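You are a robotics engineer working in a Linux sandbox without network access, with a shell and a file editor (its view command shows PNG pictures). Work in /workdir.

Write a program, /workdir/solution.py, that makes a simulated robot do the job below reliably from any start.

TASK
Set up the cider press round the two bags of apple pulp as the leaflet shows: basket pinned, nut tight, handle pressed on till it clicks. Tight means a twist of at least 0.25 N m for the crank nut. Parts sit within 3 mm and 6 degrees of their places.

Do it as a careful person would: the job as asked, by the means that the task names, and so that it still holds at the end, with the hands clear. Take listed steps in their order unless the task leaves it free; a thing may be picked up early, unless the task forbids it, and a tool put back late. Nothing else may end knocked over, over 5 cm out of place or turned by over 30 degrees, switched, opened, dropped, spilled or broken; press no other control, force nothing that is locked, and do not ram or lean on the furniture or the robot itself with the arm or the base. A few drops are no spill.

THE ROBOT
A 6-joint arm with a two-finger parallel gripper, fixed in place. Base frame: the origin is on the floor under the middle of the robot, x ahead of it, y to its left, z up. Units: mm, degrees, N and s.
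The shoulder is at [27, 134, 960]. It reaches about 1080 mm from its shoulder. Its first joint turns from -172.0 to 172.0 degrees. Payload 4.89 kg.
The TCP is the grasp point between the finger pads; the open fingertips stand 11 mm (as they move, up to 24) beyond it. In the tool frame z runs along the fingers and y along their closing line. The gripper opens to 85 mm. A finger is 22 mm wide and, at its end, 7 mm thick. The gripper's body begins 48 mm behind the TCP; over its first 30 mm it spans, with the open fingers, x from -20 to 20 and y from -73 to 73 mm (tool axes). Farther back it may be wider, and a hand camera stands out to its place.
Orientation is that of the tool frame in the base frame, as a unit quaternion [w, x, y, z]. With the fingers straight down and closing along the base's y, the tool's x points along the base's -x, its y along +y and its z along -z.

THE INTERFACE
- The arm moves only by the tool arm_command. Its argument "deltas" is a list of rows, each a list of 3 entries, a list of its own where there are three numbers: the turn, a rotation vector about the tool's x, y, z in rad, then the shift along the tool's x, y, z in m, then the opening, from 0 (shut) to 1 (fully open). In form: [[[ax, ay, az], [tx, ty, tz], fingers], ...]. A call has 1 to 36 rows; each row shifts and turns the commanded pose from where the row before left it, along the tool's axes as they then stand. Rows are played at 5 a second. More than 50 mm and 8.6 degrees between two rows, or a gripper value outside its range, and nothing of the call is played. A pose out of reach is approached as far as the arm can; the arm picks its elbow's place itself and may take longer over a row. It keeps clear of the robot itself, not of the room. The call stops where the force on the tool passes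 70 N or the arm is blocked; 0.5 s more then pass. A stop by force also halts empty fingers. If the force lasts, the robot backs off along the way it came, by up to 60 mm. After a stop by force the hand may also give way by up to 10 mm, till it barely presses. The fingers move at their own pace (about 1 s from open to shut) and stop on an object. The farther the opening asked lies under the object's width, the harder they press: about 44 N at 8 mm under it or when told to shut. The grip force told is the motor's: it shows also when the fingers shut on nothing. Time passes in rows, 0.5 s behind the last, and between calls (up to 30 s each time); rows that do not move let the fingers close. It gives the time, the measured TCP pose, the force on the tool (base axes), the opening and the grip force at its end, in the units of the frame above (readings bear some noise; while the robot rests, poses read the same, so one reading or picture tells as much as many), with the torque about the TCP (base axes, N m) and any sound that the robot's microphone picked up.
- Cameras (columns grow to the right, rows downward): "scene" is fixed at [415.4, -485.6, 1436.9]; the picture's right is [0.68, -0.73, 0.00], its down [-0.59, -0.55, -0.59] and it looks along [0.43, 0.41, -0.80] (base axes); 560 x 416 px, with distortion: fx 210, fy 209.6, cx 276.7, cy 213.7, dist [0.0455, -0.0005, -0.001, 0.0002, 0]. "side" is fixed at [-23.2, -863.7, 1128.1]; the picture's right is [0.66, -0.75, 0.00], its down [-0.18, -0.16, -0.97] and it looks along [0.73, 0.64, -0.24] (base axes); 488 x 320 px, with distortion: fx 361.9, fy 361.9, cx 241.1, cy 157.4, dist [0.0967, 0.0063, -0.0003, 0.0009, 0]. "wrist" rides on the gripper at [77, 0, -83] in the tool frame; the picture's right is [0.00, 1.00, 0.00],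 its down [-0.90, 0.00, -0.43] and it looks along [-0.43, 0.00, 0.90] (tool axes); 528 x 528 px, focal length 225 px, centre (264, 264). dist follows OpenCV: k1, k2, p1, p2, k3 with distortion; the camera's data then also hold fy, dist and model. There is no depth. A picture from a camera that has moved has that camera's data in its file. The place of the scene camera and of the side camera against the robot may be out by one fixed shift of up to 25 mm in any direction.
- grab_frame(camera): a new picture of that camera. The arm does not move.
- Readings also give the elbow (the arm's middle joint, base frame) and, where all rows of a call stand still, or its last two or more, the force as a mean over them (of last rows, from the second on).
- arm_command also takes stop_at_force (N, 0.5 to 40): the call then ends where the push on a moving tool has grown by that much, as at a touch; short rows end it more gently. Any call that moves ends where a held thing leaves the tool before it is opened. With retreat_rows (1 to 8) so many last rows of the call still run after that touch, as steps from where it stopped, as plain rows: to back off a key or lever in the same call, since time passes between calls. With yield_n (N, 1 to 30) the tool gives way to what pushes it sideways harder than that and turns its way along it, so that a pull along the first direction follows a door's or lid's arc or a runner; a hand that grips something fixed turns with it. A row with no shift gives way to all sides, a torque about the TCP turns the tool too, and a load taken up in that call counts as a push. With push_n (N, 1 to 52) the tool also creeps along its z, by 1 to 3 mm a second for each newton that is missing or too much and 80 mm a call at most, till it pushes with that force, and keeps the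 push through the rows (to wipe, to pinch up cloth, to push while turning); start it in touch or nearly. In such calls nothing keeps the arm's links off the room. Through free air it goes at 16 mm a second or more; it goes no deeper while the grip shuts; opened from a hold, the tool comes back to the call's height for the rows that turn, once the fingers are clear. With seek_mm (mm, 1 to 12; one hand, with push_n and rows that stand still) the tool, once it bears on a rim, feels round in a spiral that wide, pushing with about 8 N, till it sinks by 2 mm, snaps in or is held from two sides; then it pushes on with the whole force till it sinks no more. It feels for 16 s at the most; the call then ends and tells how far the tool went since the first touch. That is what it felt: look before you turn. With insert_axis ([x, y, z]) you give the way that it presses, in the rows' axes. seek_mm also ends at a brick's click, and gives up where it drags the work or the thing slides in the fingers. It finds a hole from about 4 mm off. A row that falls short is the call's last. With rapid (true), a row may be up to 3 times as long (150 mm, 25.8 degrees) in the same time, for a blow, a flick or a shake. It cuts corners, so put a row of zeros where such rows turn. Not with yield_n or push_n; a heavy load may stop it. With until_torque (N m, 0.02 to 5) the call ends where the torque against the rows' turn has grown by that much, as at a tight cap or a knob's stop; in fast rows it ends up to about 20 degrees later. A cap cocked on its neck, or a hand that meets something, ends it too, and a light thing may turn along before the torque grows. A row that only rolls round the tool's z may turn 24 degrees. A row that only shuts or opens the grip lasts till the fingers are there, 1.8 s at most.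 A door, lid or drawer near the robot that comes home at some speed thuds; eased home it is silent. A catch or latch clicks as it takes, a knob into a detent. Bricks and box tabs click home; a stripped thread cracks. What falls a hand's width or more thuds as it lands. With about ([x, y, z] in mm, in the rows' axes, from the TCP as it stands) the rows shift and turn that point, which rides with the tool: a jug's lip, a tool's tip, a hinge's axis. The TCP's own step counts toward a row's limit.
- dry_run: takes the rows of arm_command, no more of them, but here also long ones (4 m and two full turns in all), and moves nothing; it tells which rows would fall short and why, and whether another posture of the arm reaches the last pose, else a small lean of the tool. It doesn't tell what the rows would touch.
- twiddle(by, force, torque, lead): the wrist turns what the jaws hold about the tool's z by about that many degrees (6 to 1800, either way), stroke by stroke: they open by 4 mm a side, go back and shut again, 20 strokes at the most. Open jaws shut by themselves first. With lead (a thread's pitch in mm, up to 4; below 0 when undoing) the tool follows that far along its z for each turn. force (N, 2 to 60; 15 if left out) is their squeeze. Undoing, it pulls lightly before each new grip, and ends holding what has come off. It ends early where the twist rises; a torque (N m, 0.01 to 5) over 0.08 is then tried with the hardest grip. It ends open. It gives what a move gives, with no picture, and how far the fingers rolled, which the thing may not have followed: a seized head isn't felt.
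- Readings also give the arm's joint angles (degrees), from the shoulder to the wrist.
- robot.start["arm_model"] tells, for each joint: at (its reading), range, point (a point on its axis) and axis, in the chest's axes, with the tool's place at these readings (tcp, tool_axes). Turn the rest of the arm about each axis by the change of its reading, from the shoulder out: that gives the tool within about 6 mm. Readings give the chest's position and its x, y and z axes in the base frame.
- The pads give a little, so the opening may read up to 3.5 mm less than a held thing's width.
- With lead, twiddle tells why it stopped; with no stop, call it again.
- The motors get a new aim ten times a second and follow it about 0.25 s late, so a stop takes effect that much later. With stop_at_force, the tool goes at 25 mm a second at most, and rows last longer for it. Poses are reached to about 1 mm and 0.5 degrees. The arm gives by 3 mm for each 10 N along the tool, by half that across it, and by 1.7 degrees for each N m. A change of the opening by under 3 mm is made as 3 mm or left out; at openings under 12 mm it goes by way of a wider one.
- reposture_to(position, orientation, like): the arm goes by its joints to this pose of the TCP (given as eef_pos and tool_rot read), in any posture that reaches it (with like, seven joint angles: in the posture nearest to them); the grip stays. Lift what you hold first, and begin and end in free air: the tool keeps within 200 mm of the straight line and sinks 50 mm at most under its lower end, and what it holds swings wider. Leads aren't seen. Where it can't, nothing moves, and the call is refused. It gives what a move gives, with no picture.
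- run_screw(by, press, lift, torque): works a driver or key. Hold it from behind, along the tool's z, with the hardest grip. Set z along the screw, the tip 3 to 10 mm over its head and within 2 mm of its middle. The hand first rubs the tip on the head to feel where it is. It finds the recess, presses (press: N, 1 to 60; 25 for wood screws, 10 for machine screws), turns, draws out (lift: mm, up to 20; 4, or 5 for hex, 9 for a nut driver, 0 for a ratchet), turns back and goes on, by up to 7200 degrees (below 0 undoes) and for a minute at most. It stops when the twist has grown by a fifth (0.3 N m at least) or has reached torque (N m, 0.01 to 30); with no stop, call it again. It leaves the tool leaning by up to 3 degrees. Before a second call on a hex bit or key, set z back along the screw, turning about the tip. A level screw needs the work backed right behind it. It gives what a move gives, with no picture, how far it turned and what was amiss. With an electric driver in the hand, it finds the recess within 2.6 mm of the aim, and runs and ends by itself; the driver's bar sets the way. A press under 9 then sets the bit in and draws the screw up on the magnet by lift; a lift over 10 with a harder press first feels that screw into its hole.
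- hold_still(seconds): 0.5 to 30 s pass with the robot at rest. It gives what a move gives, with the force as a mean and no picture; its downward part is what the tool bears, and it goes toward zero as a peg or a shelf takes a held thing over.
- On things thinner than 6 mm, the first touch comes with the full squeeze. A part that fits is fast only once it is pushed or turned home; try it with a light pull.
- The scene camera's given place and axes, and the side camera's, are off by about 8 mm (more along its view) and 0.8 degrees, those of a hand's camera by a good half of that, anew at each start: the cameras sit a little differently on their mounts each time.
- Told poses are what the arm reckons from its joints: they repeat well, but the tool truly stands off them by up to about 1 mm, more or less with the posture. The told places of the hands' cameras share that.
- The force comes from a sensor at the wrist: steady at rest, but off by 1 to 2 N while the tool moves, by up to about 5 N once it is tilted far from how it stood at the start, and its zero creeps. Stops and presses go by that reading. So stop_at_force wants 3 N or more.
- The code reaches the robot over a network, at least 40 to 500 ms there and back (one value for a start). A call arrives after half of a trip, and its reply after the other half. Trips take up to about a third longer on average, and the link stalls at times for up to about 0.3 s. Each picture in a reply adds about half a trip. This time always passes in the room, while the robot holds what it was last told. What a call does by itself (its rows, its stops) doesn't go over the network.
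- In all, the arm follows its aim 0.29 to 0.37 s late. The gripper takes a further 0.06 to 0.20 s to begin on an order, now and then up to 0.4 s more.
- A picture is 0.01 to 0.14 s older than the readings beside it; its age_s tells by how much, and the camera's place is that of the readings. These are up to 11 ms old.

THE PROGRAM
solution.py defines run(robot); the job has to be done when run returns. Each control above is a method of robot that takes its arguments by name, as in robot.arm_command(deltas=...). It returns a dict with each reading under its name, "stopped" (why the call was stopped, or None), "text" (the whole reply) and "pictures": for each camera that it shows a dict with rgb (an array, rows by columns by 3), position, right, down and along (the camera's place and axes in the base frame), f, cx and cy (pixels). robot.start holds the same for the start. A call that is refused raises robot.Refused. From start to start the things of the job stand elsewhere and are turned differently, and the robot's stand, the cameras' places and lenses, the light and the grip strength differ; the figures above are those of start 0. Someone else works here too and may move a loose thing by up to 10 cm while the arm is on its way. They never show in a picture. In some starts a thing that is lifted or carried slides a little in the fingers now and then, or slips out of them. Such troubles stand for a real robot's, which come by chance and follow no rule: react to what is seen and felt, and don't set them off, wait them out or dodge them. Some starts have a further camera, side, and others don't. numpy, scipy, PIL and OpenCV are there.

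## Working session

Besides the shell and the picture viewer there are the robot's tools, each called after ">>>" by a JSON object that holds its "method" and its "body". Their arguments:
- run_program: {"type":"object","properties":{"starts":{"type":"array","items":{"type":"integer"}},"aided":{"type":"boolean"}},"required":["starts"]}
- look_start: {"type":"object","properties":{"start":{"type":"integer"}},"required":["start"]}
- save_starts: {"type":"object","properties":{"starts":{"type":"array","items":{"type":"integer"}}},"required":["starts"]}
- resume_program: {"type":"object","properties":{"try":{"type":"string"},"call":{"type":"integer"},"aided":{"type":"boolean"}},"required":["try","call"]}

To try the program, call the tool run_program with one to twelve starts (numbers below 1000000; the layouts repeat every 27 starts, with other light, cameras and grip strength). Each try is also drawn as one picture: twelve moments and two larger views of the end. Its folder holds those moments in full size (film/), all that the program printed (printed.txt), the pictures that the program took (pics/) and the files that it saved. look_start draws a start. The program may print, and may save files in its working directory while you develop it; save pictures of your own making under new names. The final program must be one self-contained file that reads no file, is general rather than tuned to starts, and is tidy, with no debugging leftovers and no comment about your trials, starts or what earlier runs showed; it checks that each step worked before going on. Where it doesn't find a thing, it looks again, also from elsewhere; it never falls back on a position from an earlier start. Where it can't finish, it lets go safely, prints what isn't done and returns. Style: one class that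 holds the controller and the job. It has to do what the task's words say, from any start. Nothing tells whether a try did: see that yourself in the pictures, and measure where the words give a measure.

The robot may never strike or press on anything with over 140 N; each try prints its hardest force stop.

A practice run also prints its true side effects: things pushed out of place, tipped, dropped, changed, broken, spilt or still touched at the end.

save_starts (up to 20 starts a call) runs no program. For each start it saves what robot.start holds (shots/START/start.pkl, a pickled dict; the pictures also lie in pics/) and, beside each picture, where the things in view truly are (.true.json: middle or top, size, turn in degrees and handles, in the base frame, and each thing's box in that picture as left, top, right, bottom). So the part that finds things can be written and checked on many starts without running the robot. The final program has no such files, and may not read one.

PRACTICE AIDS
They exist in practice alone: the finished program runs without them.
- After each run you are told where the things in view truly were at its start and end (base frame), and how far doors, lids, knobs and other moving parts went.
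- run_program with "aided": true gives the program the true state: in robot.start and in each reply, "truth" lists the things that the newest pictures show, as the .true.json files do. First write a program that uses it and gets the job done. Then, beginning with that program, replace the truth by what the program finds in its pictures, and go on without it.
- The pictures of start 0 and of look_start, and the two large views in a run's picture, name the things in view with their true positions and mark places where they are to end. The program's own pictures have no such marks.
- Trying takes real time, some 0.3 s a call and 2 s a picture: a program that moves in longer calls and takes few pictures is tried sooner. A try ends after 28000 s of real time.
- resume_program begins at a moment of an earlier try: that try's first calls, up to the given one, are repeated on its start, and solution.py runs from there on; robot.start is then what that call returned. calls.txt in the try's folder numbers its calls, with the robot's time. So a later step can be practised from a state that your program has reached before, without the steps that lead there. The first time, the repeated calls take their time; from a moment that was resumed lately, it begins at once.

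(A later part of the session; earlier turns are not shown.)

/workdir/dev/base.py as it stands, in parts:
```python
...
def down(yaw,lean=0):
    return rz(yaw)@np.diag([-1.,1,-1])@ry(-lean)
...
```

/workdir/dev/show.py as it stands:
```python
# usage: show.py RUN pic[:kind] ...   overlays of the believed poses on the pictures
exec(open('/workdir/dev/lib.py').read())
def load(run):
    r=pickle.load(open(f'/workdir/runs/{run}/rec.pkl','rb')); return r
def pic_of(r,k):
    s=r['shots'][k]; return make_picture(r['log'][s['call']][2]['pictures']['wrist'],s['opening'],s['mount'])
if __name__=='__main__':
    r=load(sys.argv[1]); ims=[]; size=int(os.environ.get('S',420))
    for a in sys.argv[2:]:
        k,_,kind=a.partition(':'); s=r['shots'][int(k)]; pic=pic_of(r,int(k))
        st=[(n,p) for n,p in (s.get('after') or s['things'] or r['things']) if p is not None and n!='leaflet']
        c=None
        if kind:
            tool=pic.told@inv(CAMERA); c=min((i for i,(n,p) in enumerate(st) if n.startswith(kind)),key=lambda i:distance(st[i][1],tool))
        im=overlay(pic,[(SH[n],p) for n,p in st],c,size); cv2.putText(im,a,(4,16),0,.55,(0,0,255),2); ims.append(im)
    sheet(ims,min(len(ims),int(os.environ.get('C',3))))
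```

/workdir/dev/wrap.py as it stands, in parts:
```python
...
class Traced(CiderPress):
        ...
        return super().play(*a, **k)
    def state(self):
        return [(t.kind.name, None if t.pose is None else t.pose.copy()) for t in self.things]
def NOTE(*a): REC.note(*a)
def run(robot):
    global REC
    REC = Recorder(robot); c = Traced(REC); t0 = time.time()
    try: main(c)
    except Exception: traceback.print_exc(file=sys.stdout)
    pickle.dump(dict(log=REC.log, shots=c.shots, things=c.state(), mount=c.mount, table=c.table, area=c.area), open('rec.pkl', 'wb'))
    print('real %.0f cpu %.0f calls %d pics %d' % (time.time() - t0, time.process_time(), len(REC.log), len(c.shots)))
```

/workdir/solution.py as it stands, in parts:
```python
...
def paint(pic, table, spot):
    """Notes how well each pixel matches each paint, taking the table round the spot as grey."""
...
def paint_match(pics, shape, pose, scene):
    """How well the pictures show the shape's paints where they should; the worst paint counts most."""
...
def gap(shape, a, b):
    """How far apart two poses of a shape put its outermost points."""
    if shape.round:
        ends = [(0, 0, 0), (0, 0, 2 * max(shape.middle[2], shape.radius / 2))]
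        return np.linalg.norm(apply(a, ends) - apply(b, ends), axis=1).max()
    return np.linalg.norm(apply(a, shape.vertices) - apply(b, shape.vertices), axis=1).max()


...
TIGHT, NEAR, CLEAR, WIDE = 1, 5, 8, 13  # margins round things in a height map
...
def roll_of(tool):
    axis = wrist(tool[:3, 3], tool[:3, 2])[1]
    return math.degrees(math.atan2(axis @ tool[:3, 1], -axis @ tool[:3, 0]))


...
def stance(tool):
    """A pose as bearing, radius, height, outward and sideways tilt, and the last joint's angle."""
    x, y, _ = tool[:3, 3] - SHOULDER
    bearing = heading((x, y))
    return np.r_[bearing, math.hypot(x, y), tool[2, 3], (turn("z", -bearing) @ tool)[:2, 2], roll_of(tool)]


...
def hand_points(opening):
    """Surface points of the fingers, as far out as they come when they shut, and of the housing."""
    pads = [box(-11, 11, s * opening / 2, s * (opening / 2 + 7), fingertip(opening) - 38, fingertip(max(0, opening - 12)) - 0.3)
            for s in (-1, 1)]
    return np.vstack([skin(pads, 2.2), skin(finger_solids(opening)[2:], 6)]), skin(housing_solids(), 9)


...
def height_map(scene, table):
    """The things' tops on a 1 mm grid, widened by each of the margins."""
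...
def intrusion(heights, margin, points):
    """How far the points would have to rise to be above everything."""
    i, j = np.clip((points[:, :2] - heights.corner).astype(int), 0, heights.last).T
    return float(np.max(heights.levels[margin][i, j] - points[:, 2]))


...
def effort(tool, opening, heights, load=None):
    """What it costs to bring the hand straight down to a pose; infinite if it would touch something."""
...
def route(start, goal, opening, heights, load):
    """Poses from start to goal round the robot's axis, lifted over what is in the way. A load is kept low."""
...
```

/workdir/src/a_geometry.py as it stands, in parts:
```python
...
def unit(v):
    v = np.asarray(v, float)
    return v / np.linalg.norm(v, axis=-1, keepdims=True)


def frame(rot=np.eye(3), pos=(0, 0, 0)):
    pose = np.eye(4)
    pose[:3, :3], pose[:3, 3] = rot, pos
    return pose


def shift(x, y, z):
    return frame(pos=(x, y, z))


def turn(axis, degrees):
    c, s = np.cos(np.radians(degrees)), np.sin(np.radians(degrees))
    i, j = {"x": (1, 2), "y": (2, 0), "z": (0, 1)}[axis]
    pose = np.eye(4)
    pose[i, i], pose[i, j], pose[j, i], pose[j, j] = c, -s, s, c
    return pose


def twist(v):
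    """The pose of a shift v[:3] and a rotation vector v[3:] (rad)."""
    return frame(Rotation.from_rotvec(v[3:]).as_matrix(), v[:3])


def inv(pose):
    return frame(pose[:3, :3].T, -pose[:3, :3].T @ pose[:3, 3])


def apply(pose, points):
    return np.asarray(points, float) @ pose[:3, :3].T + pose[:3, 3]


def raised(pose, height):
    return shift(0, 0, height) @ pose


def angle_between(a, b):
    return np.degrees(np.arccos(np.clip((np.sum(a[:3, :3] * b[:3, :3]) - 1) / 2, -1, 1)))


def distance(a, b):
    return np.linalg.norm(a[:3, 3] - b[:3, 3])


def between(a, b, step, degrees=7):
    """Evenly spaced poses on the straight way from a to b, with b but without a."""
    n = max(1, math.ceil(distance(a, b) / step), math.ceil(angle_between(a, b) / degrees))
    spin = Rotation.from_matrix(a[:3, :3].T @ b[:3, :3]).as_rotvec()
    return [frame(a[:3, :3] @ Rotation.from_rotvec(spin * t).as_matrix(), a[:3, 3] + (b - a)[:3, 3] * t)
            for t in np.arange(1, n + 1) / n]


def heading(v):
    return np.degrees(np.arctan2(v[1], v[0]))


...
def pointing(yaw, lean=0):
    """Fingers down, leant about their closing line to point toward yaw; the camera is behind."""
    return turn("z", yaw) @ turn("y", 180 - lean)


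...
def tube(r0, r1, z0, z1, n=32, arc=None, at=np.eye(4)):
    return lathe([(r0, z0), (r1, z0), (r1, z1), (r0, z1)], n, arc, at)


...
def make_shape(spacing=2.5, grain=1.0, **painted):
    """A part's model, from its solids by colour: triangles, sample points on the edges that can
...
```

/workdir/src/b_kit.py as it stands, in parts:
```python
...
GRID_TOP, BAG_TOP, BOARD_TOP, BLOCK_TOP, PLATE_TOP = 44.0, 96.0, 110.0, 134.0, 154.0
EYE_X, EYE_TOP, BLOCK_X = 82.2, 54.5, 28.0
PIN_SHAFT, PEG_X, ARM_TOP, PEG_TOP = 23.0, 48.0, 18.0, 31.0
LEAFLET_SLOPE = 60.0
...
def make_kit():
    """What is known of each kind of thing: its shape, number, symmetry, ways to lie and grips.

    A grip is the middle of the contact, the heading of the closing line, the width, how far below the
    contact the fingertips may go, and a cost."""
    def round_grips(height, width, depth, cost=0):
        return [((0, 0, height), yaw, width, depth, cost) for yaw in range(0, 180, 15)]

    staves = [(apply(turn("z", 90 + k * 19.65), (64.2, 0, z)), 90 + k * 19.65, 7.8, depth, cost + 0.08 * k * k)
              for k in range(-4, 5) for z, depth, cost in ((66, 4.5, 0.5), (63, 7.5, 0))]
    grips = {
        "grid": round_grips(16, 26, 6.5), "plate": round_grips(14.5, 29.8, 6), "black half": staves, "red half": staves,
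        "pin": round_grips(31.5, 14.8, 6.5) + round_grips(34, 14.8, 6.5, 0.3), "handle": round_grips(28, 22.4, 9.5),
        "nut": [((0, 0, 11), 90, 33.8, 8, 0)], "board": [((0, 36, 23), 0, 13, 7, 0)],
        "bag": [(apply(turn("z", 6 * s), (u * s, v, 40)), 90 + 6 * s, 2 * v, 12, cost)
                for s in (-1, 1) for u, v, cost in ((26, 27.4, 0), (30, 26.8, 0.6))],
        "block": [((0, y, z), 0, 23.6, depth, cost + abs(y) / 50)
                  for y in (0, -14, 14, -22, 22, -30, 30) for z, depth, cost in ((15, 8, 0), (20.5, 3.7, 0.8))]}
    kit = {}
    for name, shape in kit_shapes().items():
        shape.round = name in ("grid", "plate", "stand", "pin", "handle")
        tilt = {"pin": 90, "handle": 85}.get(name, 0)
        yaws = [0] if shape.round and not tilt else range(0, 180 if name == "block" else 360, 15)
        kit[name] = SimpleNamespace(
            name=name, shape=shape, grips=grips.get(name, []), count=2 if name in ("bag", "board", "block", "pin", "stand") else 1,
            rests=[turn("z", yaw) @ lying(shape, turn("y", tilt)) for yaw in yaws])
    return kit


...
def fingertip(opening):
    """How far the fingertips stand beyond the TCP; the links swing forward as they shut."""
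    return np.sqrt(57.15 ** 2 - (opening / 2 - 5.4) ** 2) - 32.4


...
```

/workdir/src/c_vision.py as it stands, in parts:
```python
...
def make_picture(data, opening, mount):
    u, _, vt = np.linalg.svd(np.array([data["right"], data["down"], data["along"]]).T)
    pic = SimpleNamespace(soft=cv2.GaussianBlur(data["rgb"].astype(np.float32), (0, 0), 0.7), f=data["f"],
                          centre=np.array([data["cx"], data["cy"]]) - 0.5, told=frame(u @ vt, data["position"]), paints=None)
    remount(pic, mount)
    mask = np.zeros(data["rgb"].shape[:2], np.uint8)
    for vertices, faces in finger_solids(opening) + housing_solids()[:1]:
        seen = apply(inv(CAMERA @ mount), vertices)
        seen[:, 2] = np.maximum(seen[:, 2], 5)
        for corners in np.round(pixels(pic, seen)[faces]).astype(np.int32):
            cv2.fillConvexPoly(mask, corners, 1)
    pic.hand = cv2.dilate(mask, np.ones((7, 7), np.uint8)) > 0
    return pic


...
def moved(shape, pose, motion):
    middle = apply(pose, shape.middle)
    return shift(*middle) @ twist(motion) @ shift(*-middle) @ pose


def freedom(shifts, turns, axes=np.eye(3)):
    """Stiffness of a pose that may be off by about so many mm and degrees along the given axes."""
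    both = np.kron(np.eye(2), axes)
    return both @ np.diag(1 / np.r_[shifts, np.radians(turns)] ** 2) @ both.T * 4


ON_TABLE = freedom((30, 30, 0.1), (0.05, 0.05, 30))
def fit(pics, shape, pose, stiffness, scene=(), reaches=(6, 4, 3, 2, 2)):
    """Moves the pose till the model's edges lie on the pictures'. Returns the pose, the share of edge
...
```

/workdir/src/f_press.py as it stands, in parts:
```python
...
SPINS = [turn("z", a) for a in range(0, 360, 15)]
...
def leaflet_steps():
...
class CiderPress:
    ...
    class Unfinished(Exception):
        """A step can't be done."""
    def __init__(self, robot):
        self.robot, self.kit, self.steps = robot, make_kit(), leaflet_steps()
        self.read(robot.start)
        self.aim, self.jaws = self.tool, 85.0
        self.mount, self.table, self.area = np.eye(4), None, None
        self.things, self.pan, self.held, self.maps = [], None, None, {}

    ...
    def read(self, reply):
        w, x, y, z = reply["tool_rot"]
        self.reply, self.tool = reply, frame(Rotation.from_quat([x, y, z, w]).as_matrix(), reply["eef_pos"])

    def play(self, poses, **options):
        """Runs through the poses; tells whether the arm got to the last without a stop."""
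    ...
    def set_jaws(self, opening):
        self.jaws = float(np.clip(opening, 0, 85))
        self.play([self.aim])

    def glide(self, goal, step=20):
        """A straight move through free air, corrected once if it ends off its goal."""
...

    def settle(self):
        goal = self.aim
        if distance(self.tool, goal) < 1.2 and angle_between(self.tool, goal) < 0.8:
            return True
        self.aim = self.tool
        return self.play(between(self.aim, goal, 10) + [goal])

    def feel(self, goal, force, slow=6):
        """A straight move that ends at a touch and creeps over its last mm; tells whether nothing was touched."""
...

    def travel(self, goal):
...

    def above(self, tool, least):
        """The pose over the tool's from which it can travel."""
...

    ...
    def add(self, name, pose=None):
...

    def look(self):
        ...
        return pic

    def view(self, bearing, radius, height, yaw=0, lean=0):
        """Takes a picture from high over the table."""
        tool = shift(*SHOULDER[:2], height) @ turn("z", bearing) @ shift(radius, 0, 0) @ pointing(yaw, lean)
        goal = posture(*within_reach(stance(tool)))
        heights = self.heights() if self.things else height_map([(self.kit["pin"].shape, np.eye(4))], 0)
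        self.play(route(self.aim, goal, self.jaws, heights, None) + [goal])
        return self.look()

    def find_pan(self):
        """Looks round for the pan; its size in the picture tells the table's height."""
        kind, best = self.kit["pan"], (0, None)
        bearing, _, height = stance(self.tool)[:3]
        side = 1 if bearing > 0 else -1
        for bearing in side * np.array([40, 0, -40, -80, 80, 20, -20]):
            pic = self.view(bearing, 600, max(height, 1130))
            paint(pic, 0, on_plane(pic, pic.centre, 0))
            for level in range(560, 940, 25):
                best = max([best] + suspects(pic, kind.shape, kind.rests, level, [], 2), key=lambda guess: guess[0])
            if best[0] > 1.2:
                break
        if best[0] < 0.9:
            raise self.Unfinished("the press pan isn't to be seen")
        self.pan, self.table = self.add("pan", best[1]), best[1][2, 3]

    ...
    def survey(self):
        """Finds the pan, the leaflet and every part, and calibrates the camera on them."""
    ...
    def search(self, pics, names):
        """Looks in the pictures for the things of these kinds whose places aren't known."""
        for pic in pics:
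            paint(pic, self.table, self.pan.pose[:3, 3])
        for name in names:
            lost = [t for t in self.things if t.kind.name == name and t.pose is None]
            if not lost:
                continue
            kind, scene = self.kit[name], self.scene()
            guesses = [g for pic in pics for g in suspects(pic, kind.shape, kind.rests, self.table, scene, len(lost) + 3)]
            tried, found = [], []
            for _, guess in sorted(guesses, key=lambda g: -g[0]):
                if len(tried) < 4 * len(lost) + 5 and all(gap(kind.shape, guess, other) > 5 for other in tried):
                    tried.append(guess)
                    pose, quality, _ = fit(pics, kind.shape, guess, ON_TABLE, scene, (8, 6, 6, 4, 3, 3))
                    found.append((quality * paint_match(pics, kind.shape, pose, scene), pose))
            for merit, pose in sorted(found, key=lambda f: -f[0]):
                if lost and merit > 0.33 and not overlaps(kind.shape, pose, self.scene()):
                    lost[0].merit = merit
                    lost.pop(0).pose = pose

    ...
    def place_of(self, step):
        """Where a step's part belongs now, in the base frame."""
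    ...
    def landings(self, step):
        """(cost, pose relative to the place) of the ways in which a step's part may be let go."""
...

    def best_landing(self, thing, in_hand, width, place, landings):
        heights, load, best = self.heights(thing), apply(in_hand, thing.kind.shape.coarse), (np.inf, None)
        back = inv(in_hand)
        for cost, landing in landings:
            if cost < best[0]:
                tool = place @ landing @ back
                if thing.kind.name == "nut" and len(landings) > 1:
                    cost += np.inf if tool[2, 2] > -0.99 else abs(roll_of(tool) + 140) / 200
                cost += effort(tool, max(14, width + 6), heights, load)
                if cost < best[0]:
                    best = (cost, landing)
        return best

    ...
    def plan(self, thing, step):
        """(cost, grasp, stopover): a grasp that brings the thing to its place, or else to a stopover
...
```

```bash
cd /workdir
python3 - <<'E'
import re
def sub(f,a,b):
    s=open(f).read(); assert s.count(a)==1,(f,a,s.count(a)); open(f,'w').write(s.replace(a,b))
sub('src/a_geometry.py','''def apply(pose, points):''','''def rigid(pose):
    """The pose without the rounding errors that long products gather."""
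    u, _, vt = np.linalg.svd(pose[:3, :3])
    return frame(u @ vt, pose[:3, 3])


def apply(pose, points):''')
sub('src/c_vision.py','''    u, _, vt = np.linalg.svd(np.array([data["right"], data["down"], data["along"]]).T)
''','''    told = rigid(frame(np.array([data["right"], data["down"], data["along"]]).T, data["position"]))
''')
sub('src/c_vision.py','told=frame(u @ vt, data["position"]), paints=None','told=told, paints=None')
sub('src/c_vision.py','return shift(*middle) @ twist(motion) @ shift(*-middle) @ pose','return rigid(shift(*middle) @ twist(motion) @ shift(*-middle) @ pose)')
sub('src/b_kit.py','''        "nut": [((0, 0, 11), 90, 33.8, 8, 0)], "board": [((0, 36, 23), 0, 13, 7, 0)],
''','''        "nut": [((0, 0, 11), 90, NUT_FLATS, 8, 0)] + [((PEG_X, 0, 25.5), yaw, 6.4, 5.5, 1.5) for yaw in range(0, 180, 15)],
        "board": [((0, 36, 23), 0, 13, 7, 0), ((0, 36, 23), 90, 27.5, 7, 0.8)],
''')
sub('src/b_kit.py','PIN_SHAFT, PEG_X, ARM_TOP, PEG_TOP = 23.0, 48.0, 18.0, 31.0','PIN_SHAFT, NUT_FLATS, PEG_X, ARM_TOP, PEG_TOP = 23.0, 33.8, 48.0, 18.0, 31.0')
sub('src/f_press.py','cost += np.inf if tool[2, 2] > -0.99 else abs(roll_of(tool) + 140) / 200','cost += np.inf if tool[2, 2] > -0.998 or width < NUT_FLATS else abs(roll_of(tool) + 140) / 200')
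sub('src/f_press.py','''        heights = self.heights() if self.things else height_map([(self.kit["pin"].shape, np.eye(4))], 0)
        self.play(route(self.aim, goal, self.jaws, heights, None) + [goal])''','''        heights = self.heights(self.held) if self.things else height_map([(self.kit["pin"].shape, np.eye(4))], 0)
        self.play(route(self.aim, goal, self.jaws, heights, self.load()) + [goal])''')
sub('src/f_press.py','self.pan, self.table = self.add("pan", best[1]), best[1][2, 3]','self.pan, self.table, self.middle = self.add("pan", best[1]), best[1][2, 3], best[1][:3, 3]')
sub('src/f_press.py','paint(pic, self.table, self.pan.pose[:3, 3])','paint(pic, self.table, self.middle)')
sub('src/f_press.py','self.mount, self.table, self.area = np.eye(4), None, None','self.mount, self.table, self.middle, self.area = np.eye(4), None, None, None')
sub('src/f_press.py','''        if distance(self.tool, goal) < 1.2 and angle_between(self.tool, goal) < 0.8:''','''        if distance(self.tool, goal) < 1.6 and angle_between(self.tool, goal) < 1:''')
E
cat > src/g_handle.py <<'E'

    # ------------------------------------------------------------ keeping track

    def relocate(self, lost):
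        """Looks for things that aren't where they were: first round their last place, then all over."""
        spot = frame(pointing(0)[:3, :3], lost[0].pose[:3, 3])
        NOTE("relocate", [t.kind.name for t in lost])
        for thing in lost:
            thing.pose = thing.step = None
        if self.held is None:
            self.jaws = 85.0
        bearing, radius = stance(spot)[:2]
        middle = stance(frame(spot[:3, :3], self.middle))[0]
        rounds = [[(bearing + swing, radius - back, 290) for swing, back in ((-7, 90), (7, 20))]] * 2
        rounds += [[(middle + swing, reach, 340) for swing in (side * 40, side * 14, 0)] for reach in (500, 760) for side in (1, -1)]
        for views in rounds:
            pics = [self.view(b, max(r, 380), self.table + h) for b, r, h in views]
            self.search(pics, self.kit)
            if all(t.pose is not None for t in lost):
                return
        NOTE("not found")

    def confirm(self, thing, pic):
        """Checks in a picture that the thing and its loose neighbours lie where they were; finds them again if not."""
        paint(pic, self.table, self.middle)
        lost = []
        for other in [thing] + [t for t in self.things[1:] if t is not thing and t.pose is not None and t.step is None]:
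            if other.kind.name != "leaflet" and distance(other.pose, thing.pose) < 250:
                shape, scene = other.kind.shape, self.scene(other)
                pose, quality, count = fit([pic], shape, other.pose, ON_TABLE, scene, (5, 4, 3, 3))
                merit = quality * paint_match([pic], shape, pose, scene)
                NOTE("confirm", other.kind.name, "%.2f %.2f" % (quality, merit), count, "%.1f" % gap(shape, pose, other.pose))
                if other is thing and merit > 0.25 and gap(shape, pose, thing.pose) < 5:
                    thing.pose = pose
                elif other is thing or (count > 0.15 * len(shape.points) and merit < 0.12):
                    lost.append(other)
        if lost:
            self.relocate(lost)
        return not lost

    def regard(self, pic):
        """Finds how the held thing sits in the fingers; tells whether it is still there."""
        thing = self.held
        if self.reply["opening"] < thing.width - 3:
            return False
        shape, scene, axes = thing.kind.shape, self.scene(thing), self.tool[:3, :3]
        stiffness, pads = freedom((2, 0.5, 2), (1.5, 5, 1.5), axes), self.tool @ shift(0, 0, fingertip(thing.width) - 6)
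        fits = [fit([pic], shape, thing.pose, stiffness, scene, reaches) for reaches in ((5, 3, 3, 2, 2), (14, 10, 7, 5, 3, 3, 2))]
        if max(f[1] for f in fits) < 0.8 * thing.quality:
            for sink, swing, spin in product((0, 4, 9), (0, -8, 8, -18, 18), (0, -4, 4) if shape.radius > 55 else (0,)):
                guess = raised(pads @ turn("y", swing) @ turn("z", spin) @ inv(pads) @ thing.pose, -sink)
                fits.append(fit([pic], shape, guess, stiffness, scene, (10, 7, 5, 3, 2, 2)))
        pose, quality, count = max(fits, key=lambda f: f[1] * min(1, f[2] / (0.7 * fits[0][2] + 1)))
        change = inv(pads) @ pose @ inv(thing.pose) @ pads
        NOTE("in hand %.2f (%.2f; %d)" % (quality, fits[0][1], len(fits)), count, change[:3, 3], np.degrees(Rotation.from_matrix(change[:3, :3]).as_rotvec()))
        if quality > 0.3:
            thing.pose, thing.in_hand, thing.quality = pose, inv(self.tool) @ pose, quality
        return True

    def follow_press(self, pics):
        """Refits the pan, and moves what is on it along; tells whether it is still there."""
        before = self.pan.pose
        pose, quality, count = fit(pics, self.pan.kind.shape, before, freedom((1, 1, 0.1), (0.05, 0.05, 1)), self.scene(self.pan), (4, 3, 2, 2))
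        NOTE("pan %.2f" % quality, count, (inv(before) @ pose)[:3, 3], "%.2f" % heading((inv(before) @ pose)[:, 0]))
        if quality > 0.3 and count > 100:
            self.pan.pose = shift(*pose[:2, 3], self.table) @ turn("z", heading(pose[:, 0]))
            for thing in self.things:
                if thing.step is not None and thing is not self.held:
                    thing.pose = self.pan.pose @ inv(before) @ thing.pose

    # ------------------------------------------------------------ handling

    def take(self, thing, grasp):
        """Picks a thing up; tells whether it is in the hand."""
        self.jaws = 85.0
        self.travel(self.above(thing.pose @ grasp.tool, 55))
        if not self.confirm(thing, self.look()):
            return False
        tool = thing.pose @ grasp.tool
        self.set_jaws(grasp.opening)
        self.glide(raised(tool, min(30, self.aim[2, 3] - tool[2, 3])))
        if not self.feel(tool, 6, 2.4) and self.tool[2, 3] > tool[2, 3] + 2:
            self.glide(raised(tool, 55))
            return False
        pose, quality, count = fit([self.look()], thing.kind.shape, thing.pose, freedom((1, 1, 0.1), (0.05, 0.05, 2)), self.scene(thing), (5, 4, 3, 3))
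        NOTE("at grasp %.2f" % quality, count, pose[:3, 3] - thing.pose[:3, 3], "%.1f" % angle_between(pose, thing.pose), "tool off", (inv(tool) @ self.tool)[:3, 3])
        if quality < 0.2 or gap(thing.kind.shape, pose, thing.pose) > 4:
            self.glide(raised(tool, 55))
            return False
        self.set_jaws(grasp.width - (4 if thing.kind.name == "bag" else 9))
        NOTE("width", grasp.width, self.reply["opening"])
        if not -3 < self.reply["opening"] - grasp.width < 3:
            self.set_jaws(grasp.opening)
            self.glide(raised(tool, 55))
            return False
        off = (inv(self.tool) @ pose @ grasp.tool)[:3, 3]
        self.held, thing.in_hand = thing, shift(0, -off[1], 0) @ inv(self.tool) @ pose
        thing.width, thing.step, thing.quality = grasp.width, None, quality
        self.glide(self.above(self.aim, 15), 8)
        return self.regard(self.look())

    def bring(self, place, landings, mouth, early=2.5):
        """Carries the held thing to a place, given as a function, and lowers it in; tells whether it got down."""
        thing = self.held
        landing = self.best_landing(thing, thing.in_hand, thing.width, place(), landings)[1]
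        if landing is None:
            NOTE("no landing")
            return False
        NOTE("landing", landing[:3, 3])
        tool = place() @ landing @ inv(thing.in_hand)
        low = max(3, mouth + 5 - landing[2, 3])
        self.travel(self.above(tool, low))
        offsets = [(0, 0)] * 2 + [(r * np.cos(a), r * np.sin(a)) for r in (1.3, 2.6) for a in np.radians((0, 180, 90, 270, 45, 225, 135, 315))]
        while offsets:
            pic = self.look()
            if not self.regard(pic):
                return False
            self.follow_press([pic])
            tool = shift(*offsets[0], 0) @ place() @ landing @ inv(thing.in_hand)
            height = self.aim[2, 3] - tool[2, 3]
            self.glide(raised(tool, height))
            if height > low + 12 and self.feel(raised(tool, low), 6, 0):
                continue
            if height <= low + 12:
                self.feel(raised(tool, -0.7), 5, 4)
            NOTE("lowered", np.array(offsets[0]), self.tool[:3, 3] - tool[:3, 3])
            if self.tool[2, 3] < tool[2, 3] + early:
                return True
            self.play(between(self.aim, raised(self.aim, 4), 2))
            offsets.pop(0)
        return False

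    def let_go(self):
        """Opens the fingers a little and lifts the hand away."""
        thing, self.held = self.held, None
        thing.pose = self.tool @ thing.in_hand
        self.set_jaws(max(14, thing.width + 6))
        self.glide(raised(self.aim, 20), 5)
        self.glide(self.above(self.aim, 25))
        self.set_jaws(85)

    def misfit(self, step):
        """Looks at a step's part; gives its distance and angle from its place."""
        thing, pics = step.thing, [self.look()]
        self.follow_press(pics)
        place = self.place_of(step)
        guess = thing.pose if step.kind in ("nut", "handle") else shift(0, 0, place[2, 3] - thing.pose[2, 3]) @ thing.pose
        thing.pose, quality, count = fit(pics, thing.kind.shape, guess, freedom((2, 2, 0.5), (1, 1, 3)), self.scene(thing), (5, 4, 3, 2, 2))
        off = inv(place) @ thing.pose
        NOTE("misfit", step.label, "%.2f" % quality, count, off[:3, 3], np.degrees(Rotation.from_matrix(off[:3, :3]).as_rotvec()))
        return off

    def draw_in(self, thing):
        """Hooks both fingertips behind a thing that lies too far out to be taken, and draws it nearer."""
        opening, shape = 30, thing.kind.shape
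        own, others, points = height_map([(shape, thing.pose)], self.table), self.heights(thing), apply(thing.pose, shape.coarse)
        middle, fingers, best = apply(thing.pose, shape.middle), hand_points(opening)[0], (np.inf, None, None)
        bearing, radius = stance(frame(pointing(0)[:3, :3], middle))[:2]
        for yaw, lean in product(bearing + np.arange(-40, 41, 8), (15, 25, 35, 45, 55)):
            out, tool = turn("z", yaw)[:3, 0], shift(*middle) @ pointing(yaw, lean)
            tool = raised(tool, self.table + 4 - apply(tool, fingers)[:, 2].min())
            while intrusion(own, NEAR, apply(tool, fingers)) > -0.3:
                tool = shift(*2 * out) @ tool
            length, wanted = 0, max(50, radius - 860)
            while length < wanted and intrusion(others, CLEAR, raised_points(points - (length + 10) * out)) < 0 and np.isfinite(
                    effort(shift(*-(length + 10) * out) @ tool, opening, others)):
                length += 10
            depth = np.ptp(points @ out)
            cost = effort(tool, opening, self.heights()) + max(0, wanted - length) / 15 + abs(yaw - bearing) / 30 + depth / 15
            if length >= 30 and cost < best[0]:
                best = (cost, tool, -length * out)
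        cost, tool, pull = best
        NOTE("draw in", thing.kind.name, cost, pull)
        if tool is None:
            return False
        self.jaws = 85.0
        self.travel(self.above(tool, 55))
        if self.confirm(thing, self.look()):
            self.set_jaws(opening)
            if self.feel(tool, 6, 2.4):
                self.feel(shift(*pull) @ tool, 15, 0)
                thing.pose = shift(*self.tool[:2, 3] - tool[:2, 3], 0) @ thing.pose
                self.glide(shift(*-3 * unit(pull)) @ self.aim)
            self.glide(raised(self.aim, 55))
            self.relocate([thing])
        return True

    def push_bag(self, step):
        """Slides a bag home with both fingertips against its round side."""
        opening, heights = 30, self.heights(step.thing)
        out = (inv(self.place_of(step)) @ step.thing.pose)[1, 3]
        options = []
        for side, lean in product((1, -1), (0, 10, 20)):
            tool = self.place_of(step) @ pointing(-90 * side, lean * side)
            tool[:3, 3] = apply(self.place_of(step), (0, 54.7, 22)) - tool[:3, :3] @ (-11 * side, 0, fingertip(opening))
            start = shift(*self.place_of(step)[:3, 1] * (out + 4)) @ tool
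            options.append((effort(tool, opening, heights) + effort(start, opening, heights), tool, start))
        cost, tool, start = min(options, key=lambda o: o[0])
        self.jaws = opening
        self.travel(self.above(start, 35))
        if self.feel(start, 5, 0):
            self.feel(tool, 8, 20)
            self.glide(start, 4)
        self.glide(self.above(start, 45))
        self.set_jaws(85)
        step.thing.pose = self.place_of(step)

    def press_down(self, thing, top, force, depth):
        """Presses on a point with the shut fingertips."""
        heights, options = self.heights(thing), []
        for yaw in range(0, 360, 15):
            tool = shift(*top) @ pointing(yaw) @ shift(0, 0, -fingertip(0))
            options.append((effort(raised(tool, 1.5), 0, heights) + abs(roll_of(tool) - roll_of(self.aim)) / 400, tool))
        cost, tool = min(options, key=lambda o: o[0])
        self.jaws = 0.0
        self.travel(self.above(tool, 25))
        self.feel(raised(tool, -depth), force, 30)
        NOTE("pressed", cost, self.tool[:3, 3] - tool[:3, 3], self.reply["text"])
        self.glide(self.above(tool, 45))
        self.set_jaws(85)

    def screw(self, step):
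        """Runs the held nut down the spindle by half turns till it is tight."""
        nut = step.thing
        for stroke in range(16):
            span = min(160 - roll_of(self.aim), 300 if stroke == 0 else 180)
            start = self.aim
            poses = [start @ turn("z", a) for a in np.linspace(0, span, int(span / 10) + 1)[1:]]
            done = not self.play(poses, push_n=5, until_torque=0.3)
            self.aim = self.tool
            NOTE("stroke", stroke, span, self.tool[:3, 3] - start[:3, 3], "z %.1f" % ((self.tool @ nut.in_hand)[2, 3] - self.table), self.reply["text"].split("chest axes")[1][50:])
            if done:
                return
            self.set_jaws(nut.width + 10)
            low = raised(self.aim, 1.5)
            back = 180 if roll_of(low) - 360 < -165 else 360
            self.play(between(self.aim, raised(low, 32), 16) + [raised(low, 32) @ turn("z", -a) for a in range(20, back + 1, 20)])
            self.glide(low @ turn("z", -back), 12)
            nut.in_hand = turn("z", back) @ nut.in_hand
            self.set_jaws(nut.width - 9)

    def install(self, step):
        """Brings a part to its place, by way of a stopover if need be."""
        for _ in range(8):
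            loose = [t for t in self.things if t.kind.name == step.kind and t.step is None and t.pose is not None]
            (cost, grasp, stop), thing = min(((self.plan(t, step), t) for t in loose), key=lambda p: p[0][0])
            if grasp is None:
                if not self.draw_in(thing):
                    raise self.Unfinished(f"the {step.label} can't be reached")
                continue
            NOTE("=====", step.label, "cost %.1f" % cost, "lean %.0f" % np.degrees(np.arccos(min(1, -(thing.pose @ grasp.tool)[2, 2]))), grasp.tool[:3, 3], stop is not None and stop[:3, 3])
            if not self.take(thing, grasp):
                self.held = None
                continue
            if stop is not None:
                self.bring(lambda: stop, [(0, spin) for spin in (SPINS if len(thing.kind.rests) == 1 else SPINS[:1])], 0, 4)
                self.let_go()
                continue
            if not self.bring(lambda: self.place_of(step), self.landings(step), step.mouth, {"handle": 9, "nut": 5}.get(step.kind, 2.5)):
                raise self.Unfinished(f"the {step.label} doesn't go in")
            step.thing, thing.step = thing, step
            if step.kind == "nut":
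                self.screw(step)
                step.place = shift(0, 0, PLATE_TOP)
            self.let_go()
            off = self.misfit(step)
            if step.kind == "bag" and off[1, 3] > 1.5:
                self.push_bag(step)
                self.misfit(step)
            if step.kind == "handle":
                self.press_down(thing, apply(self.place_of(step), (0, 0, 38)), 40, 14)
                self.misfit(step)
            return
        raise self.Unfinished(f"the {step.label} keeps getting away")
E
sed -i 's/raised_points(points - (length + 10) \* out)/points - (length + 10) * out + (0, 0, 1)/' src/g_handle.py
python3 - <<'E'
def sub(f,a,b):
    s=open(f).read(); assert s.count(a)==1,(f,a,s.count(a)); open(f,'w').write(s.replace(a,b))
sub('/workdir/dev/wrap.py','''    def state(self):''','''    snaps = {}
    def snap(self, k):
        self.snaps[k] = pickle.dumps(dict(call=len(self.robot.log) - 1, k=k, things=[{a: (b.name if a == 'kind' else b and self.steps.index(b) if a == 'step' else b) for a, b in vars(t).items()} for t in self.things],
            places=[s.place for s in self.steps], **{a: getattr(self, a) for a in ('mount', 'table', 'middle', 'area', 'aim', 'jaws')}))
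    def restore(self, d):
        for a in ('mount', 'table', 'middle', 'area', 'aim', 'jaws'): setattr(self, a, d[a])
        for x in d['things']:
            t = self.add(x['kind']); vars(t).update({a: b for a, b in x.items() if a not in ('kind', 'step')})
            if x['step'] is not None: t.step = self.steps[x['step']]; t.step.thing = t
        self.pan = self.things[0]
        if d['k'] > 12: self.steps[12].place = d['places'][12]
    def state(self):''')
sub('/workdir/dev/wrap.py','area=c.area)','area=c.area, snaps=c.snaps, survey=getattr(c, "first", None))')
sub('/workdir/dev/wrap.py',"b and self.steps.index(b)","b and [s is b for s in self.steps].index(True)")
E
cat > dev/m_job.py <<'E'
def main(c):
    first = 0
    if RESUME:
        import base64
        d = pickle.loads(base64.b64decode(RESUME)); c.restore(d); first = d['k']
    else:
        c.survey(); c.first = c.state()
        print('table %.1f' % c.table, [t.kind.name for t in c.things if t.pose is None])
    for k, step in list(enumerate(c.steps))[first:]:
        c.snap(k)
        c.install(step)
    print('all done')
    c.view(stance(c.tool)[0], 600, 1100)
E
cat > dev/mk.sh <<'E'
#!/bin/bash
cd /workdir; cat src/[a-y]_*.py dev/wrap.py dev/m_$1.py > solution.py
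python3 - "$2" "$3" >> solution.py <<'P'
import sys,pickle,base64
if sys.argv[1]:
    s=pickle.load(open(f'runs/{sys.argv[1]}/rec.pkl','rb'))['snaps'][int(sys.argv[2])]
    print('RESUME =',base64.b64encode(s)); print('call',pickle.loads(s)['call'],file=sys.stderr)
else: print('RESUME = None')
P
python3 -m py_compile solution.py && wc -l solution.py
E
python3 - <<'E'
exec(open('/workdir/dev/lib.py').read())
r=pickle.load(open('runs/010_start41/rec.pkl','rb')); steps=leaflet_steps()
th=[dict(kind=n,pose=rigid(p),step=None,in_hand=None) for n,p in r['things']]
pan=th[0]['pose']; 
for k,s in enumerate(steps[:12]):
    P=pan@s.place; t=min((t for t in th if t['kind']==s.kind and t['step'] is None),key=lambda t:np.linalg.norm(apply(t['pose'],SH[s.kind].middle)-apply(P,SH[s.kind].middle))); t['step']=k; t['pose']=P
o=r['log'][319][2]; w,x,y,z=o['tool_rot']
r['snaps']={12:pickle.dumps(dict(call=320,k=12,things=th,mount=r['mount'],table=r['table'],middle=pan[:3,3],area=r['area'],jaws=85.,aim=frame(Rotation.from_quat([x,y,z,w]).as_matrix(),o['eef_pos'])))}
pickle.dump(r,open('runs/010_start41/rec.pkl','wb'))
E
dev/mk.sh job 010_start41 12; tail -4 runs/010_start41/calls.txt | cut -c1-150; python3 dev/t_plan.py 010_start39
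```

```text
1432 solution.py
317 559.2 s arm_command
318 560.7 s arm_command
319 562.5 s arm_command
320 562.7 s grab_frame
010_start39: grid:2.5(-30,-30,+3) bag:0.7(-10,-10) bag:2.6(-5,-5,+9) black:2.0(30,30) red h:1.0(0,0) pin:4.1(40,-50,+6) S(5) pin:3.5(-50,40,+3) board:0.2(-5,-5) board:0.0(5,5) block:1.7(0,0) block:1.7(0,0) plate:0.3(0,0) S(20) nut:0.4(0,0) handl:2.2(45,-40) 43scall 320
```

>>> {"method": "resume_program", "body": {"try": "010_start41", "call": 319, "aided": true}}

```text
start 41: the program ran to its end; ended at 734 s after 74 calls; force stops 0; side effects: none; picture: runs/011_start41/film.png
truly, at the start (base frame, mm): press pan middle [775.0, -239.0, 820.0], turned 76.0 degrees; drain grid middle [827.0, -501.0, 746.0], turned 80.0 degrees; apple pulp bag middle [656.0, -28.0, 761.0], turned -69.0 degrees; apple pulp bag middle [590.0, -671.0, 761.0], turned -10.0 degrees; black basket half middle [940.0, 76.0, 770.0], turned -104.0 degrees; red basket half middle [561.0, -227.0, 770.0], turned -75.0 degrees; basket pin middle [780.0, 10.0, 743.0], turned -67.0 degrees; basket pin middle [582.0, 216.0, 743.0], turned 165.0 degrees; pressing board middle [590.0, -472.0, 750.0], turned -84.0 degrees; pressing board middle [700.0, -535.0, 750.0], turned 107.0 degrees; press block middle [527.0, -481.0, 747.0], turned 3.0 degrees; press block middle [853.0, -647.0, 747.0], turned 92.0 degrees; thrust plate middle [662.0, 235.0, 745.0], turned -170.0 degrees; crank nut middle [724.0, -687.0, 750.0], turned 101.0 degrees; crank handle middle [805.0, -66.0, 746.0], turned 0.0 degrees
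truly, at the end (base frame, mm): press pan middle [775.0, -239.0, 820.0], turned 76.0 degrees; drain grid middle [762.0, -236.0, 782.0], turned 96.0 degrees; apple pulp bag middle [733.0, -228.0, 805.0], turned 75.0 degrees; apple pulp bag middle [792.0, -244.0, 805.0], turned -104.0 degrees; black basket half middle [733.0, -228.0, 806.0], turned 76.0 degrees; red basket half middle [793.0, -243.0, 806.0], turned -104.0 degrees; basket pin middle [743.0, -315.0, 823.0], turned 164.0 degrees; basket pin middle [783.0, -156.0, 823.0], turned 1.0 degrees; pressing board middle [791.0, -243.0, 846.0], turned -104.0 degrees; pressing board middle [734.0, -229.0, 846.0], turned 76.0 degrees; press block middle [756.0, -263.0, 857.0], turned 76.0 degrees; press block middle [767.0, -208.0, 857.0], turned 76.0 degrees; thrust plate middle [762.0, -236.0, 879.0], turned 144.0 degrees; crank nut middle [724.0, -687.0, 750.0], turned 101.0 degrees; crank handle middle [805.0, -66.0, 746.0], turned 0.0 degrees; potted sage middle [1100.0, -820.0, 841.0], turned 0.0 degrees
Traceback (most recent call last):
  File "solution.py", line 1415, in run
    try: main(c)
         ~~~~^^^
  File "solution.py", line 1429, in main
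    c.install(step)
    ~~~~~~~~~^^^^^^
  File "solution.py", line 1365, in install
    raise self.Unfinished(f"the {step.label} keeps getting away")
<run_path>.CiderPress.Unfinished: the crank nut keeps getting away
real 171 cpu 67 calls 75 pics 16
```

```bash
cd /workdir && head -24 runs/011_start41/log.txt | cut -c1-160; S=450 python3 dev/show.py 011_start41 0 1 1:nut
```

```text
  0   0.0 ===== crank nut cost 3.5 lean 20 [ 6.5 -0.  28.9] [ 554.  -171.9  733.8]
  1 580.7     arm 17  [723.3, -687.2, 818.6] F [-1.0, -0.2, 0.9] T [0.09, -0.12, 0.06] o 85.2 0.0 q7 25.1  
  2 580.7     pic 0
  2 580.7 confirm nut 0.71 0.64 263 0.3
  3 582.7     arm 1  [723.3, -687.2, 818.7] F [-1.0, 0.2, 1.0] T [0.05, -0.12, 0.06] o 47.9 0.1 q7 25.1  
  4 584.1     arm 3  [723.2, -687.1, 793.7] F [-1.7, 0.3, 1.3] T [0.05, -0.22, 0.09] o 47.9 0.0 q7 25.1  
  5 586.5     arm 8 {'stop_at_force': 6} [723.5, -687.5, 763.4] F [-1.6, 0.8, 1.0] T [-0.05, -0.2, 0.09] o 47.9 0.1 q7 25.6  
  6 586.5     pic 1
  6 586.5 at grasp 0.62 257 [-0. -0. -0.] 0.0 tool off [-0.3  0.1 -0.7]
  7 588.0     arm 1  [723.5, -687.5, 763.5] F [-1.9, 0.3, 1.4] T [-0.03, -0.19, 0.11] o 40.0 25.2 q7 25.6  
  7 588.0 width 33.8 40.0
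  8 589.5     arm 1  [723.5, -687.4, 763.5] F [-1.7, 0.8, 1.0] T [-0.04, -0.22, 0.1] o 47.6 0.1 q7 25.6  
  9 591.1     arm 4  [723.9, -687.6, 819.0] F [-1.5, 0.7, 0.3] T [-0.06, -0.2, 0.07] o 47.6 0.0 q7 25.6  
  9 591.1 ===== crank nut cost 3.5 lean 20 [ 6.5  0.  28.9] [ 554.  -171.9  733.8]
 10 596.6     arm 2  [723.9, -687.6, 818.9] F [-1.7, 0.7, 0.0] T [-0.07, -0.22, 0.08] o 85.2 0.1 q7 25.6  
 11 596.6     pic 2
 11 596.6 confirm nut 0.71 0.63 265 0.6
 12 598.5     arm 1  [723.9, -687.6, 818.9] F [-1.4, 0.9, 0.3] T [-0.08, -0.17, 0.07] o 48.5 0.1 q7 25.6  
 13 600.0     arm 3  [724.0, -687.6, 794.0] F [-1.4, 0.5, 0.5] T [-0.02, -0.17, 0.08] o 48.5 0.0 q7 25.1  
 14 602.4     arm 8 {'stop_at_force': 6} [723.9, -687.2, 764.3] F [-1.2, 0.4, 0.9] T [0.02, -0.15, 0.08] o 48.5 0.1 q7 25.1  
 15 602.4     pic 3
 15 602.4 at grasp 0.63 257 [ 0.2 -0.1 -0. ] 0.0 tool off [-0.5  0.4 -1.5]
 16 604.1     arm 1  [723.9, -687.2, 764.3] F [-1.3, 0.8, 1.2] T [0.01, -0.12, 0.07] o 40.0 26.1 q7 25.1  
 16 604.1 width 33.8 40.0
```

View /workdir/tmp/s1.png

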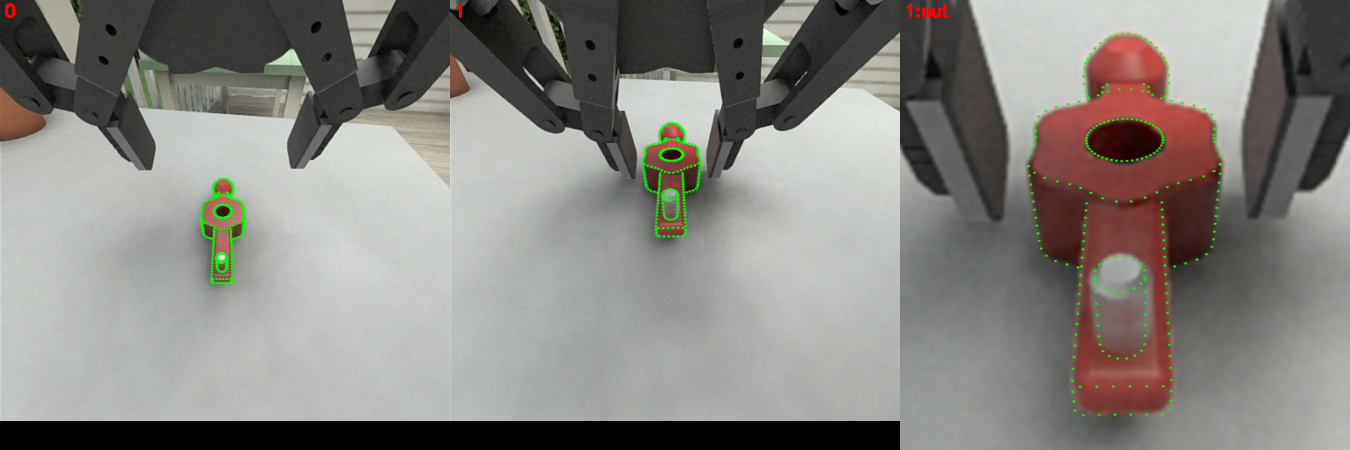

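```bash
cd /workdir && python3 - <<'E'
exec(open('/workdir/dev/show.py').read().split("if __name__")[0])
r=load('011_start41'); pics=[pic_of(r,k) for k in (0,1,2,3)]
P=[p for n,p in r['shots'][1]['after'] if n=='nut'][0]
P=fit(pics,SH['nut'],P,ON_TABLE,(),(3,2,2))[0]
res=[]
for rad,top,x in product((3.2,3.5,3.8,4.0),(30,31,32,33),(47,48,49)):
    S=make_shape(1,red=[tube(0,rad,18,top,24,at=shift(x,0,0))])
    res.append((fit(pics,S,P,freedom((.01,.01,.01),(.01,.01,.01)),(),(3,2))[1],rad,top,x))
for x in sorted(res)[::-1][:6]: print(x)
E
sed -i 's/NUT_FLATS/NUT_HUB/g; s/23.0, 33.8, 48.0/23.0, 39.5, 48.0/' src/*.py; dev/mk.sh job 010_start41 12
```

```text
(0.3856205415800689, 4.0, 32, 49)
(0.37482728155188316, 4.0, 31, 49)
(0.3697523793669061, 4.0, 30, 47)
(0.35624508747050976, 3.8, 32, 49)
(0.35212734538913754, 3.8, 33, 49)
(0.3507609375551894, 3.8, 31, 49)
1432 solution.pycall 320
```

>>> {"method": "resume_program", "body": {"try": "010_start41", "call": 319, "aided": true}}

```text
start 41: the program ran to its end; ended at 847 s after 128 calls; force stops 0; side effects: none; picture: runs/012_start41/film.png
truly, at the start (base frame, mm): press pan middle [775.0, -239.0, 820.0], turned 76.0 degrees; drain grid middle [827.0, -501.0, 746.0], turned 80.0 degrees; apple pulp bag middle [656.0, -28.0, 761.0], turned -69.0 degrees; apple pulp bag middle [590.0, -671.0, 761.0], turned -10.0 degrees; black basket half middle [940.0, 76.0, 770.0], turned -104.0 degrees; red basket half middle [561.0, -227.0, 770.0], turned -75.0 degrees; basket pin middle [780.0, 10.0, 743.0], turned -67.0 degrees; basket pin middle [582.0, 216.0, 743.0], turned 165.0 degrees; pressing board middle [590.0, -472.0, 750.0], turned -84.0 degrees; pressing board middle [700.0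, -535.0, 750.0], turned 107.0 degrees; press block middle [527.0, -481.0, 747.0], turned 3.0 degrees; press block middle [853.0, -647.0, 747.0], turned 92.0 degrees; thrust plate middle [662.0, 235.0, 745.0], turned -170.0 degrees; crank nut middle [724.0, -687.0, 750.0], turned 101.0 degrees; crank handle middle [805.0, -66.0, 746.0], turned 0.0 degrees
truly, at the end (base frame, mm): press pan middle [775.0, -239.0, 820.0], turned 76.0 degrees; black basket half middle [733.0, -228.0, 806.0], turned 76.0 degrees; red basket half middle [793.0, -243.0, 806.0], turned -104.0 degrees; basket pin middle [743.0, -315.0, 823.0], turned 164.0 degrees; basket pin middle [783.0, -156.0, 823.0], turned 1.0 degrees; pressing board middle [791.0, -243.0, 846.0], turned -104.0 degrees; pressing board middle [734.0, -229.0, 846.0], turned 76.0 degrees; press block middle [756.0, -263.0, 857.0], turned 76.0 degrees; press block middle [767.0, -208.0, 857.0], turned 76.0 degrees; thrust plate middle [762.0, -236.0, 879.0], turned 144.0 degrees; crank nut middle [758.0, -240.0, 904.0], turned -138.0 degrees; crank handle middle [161.0, 12.0, 65.0], turned 76.0 degrees
all done
real 484 cpu 24 calls 129 pics 16
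```

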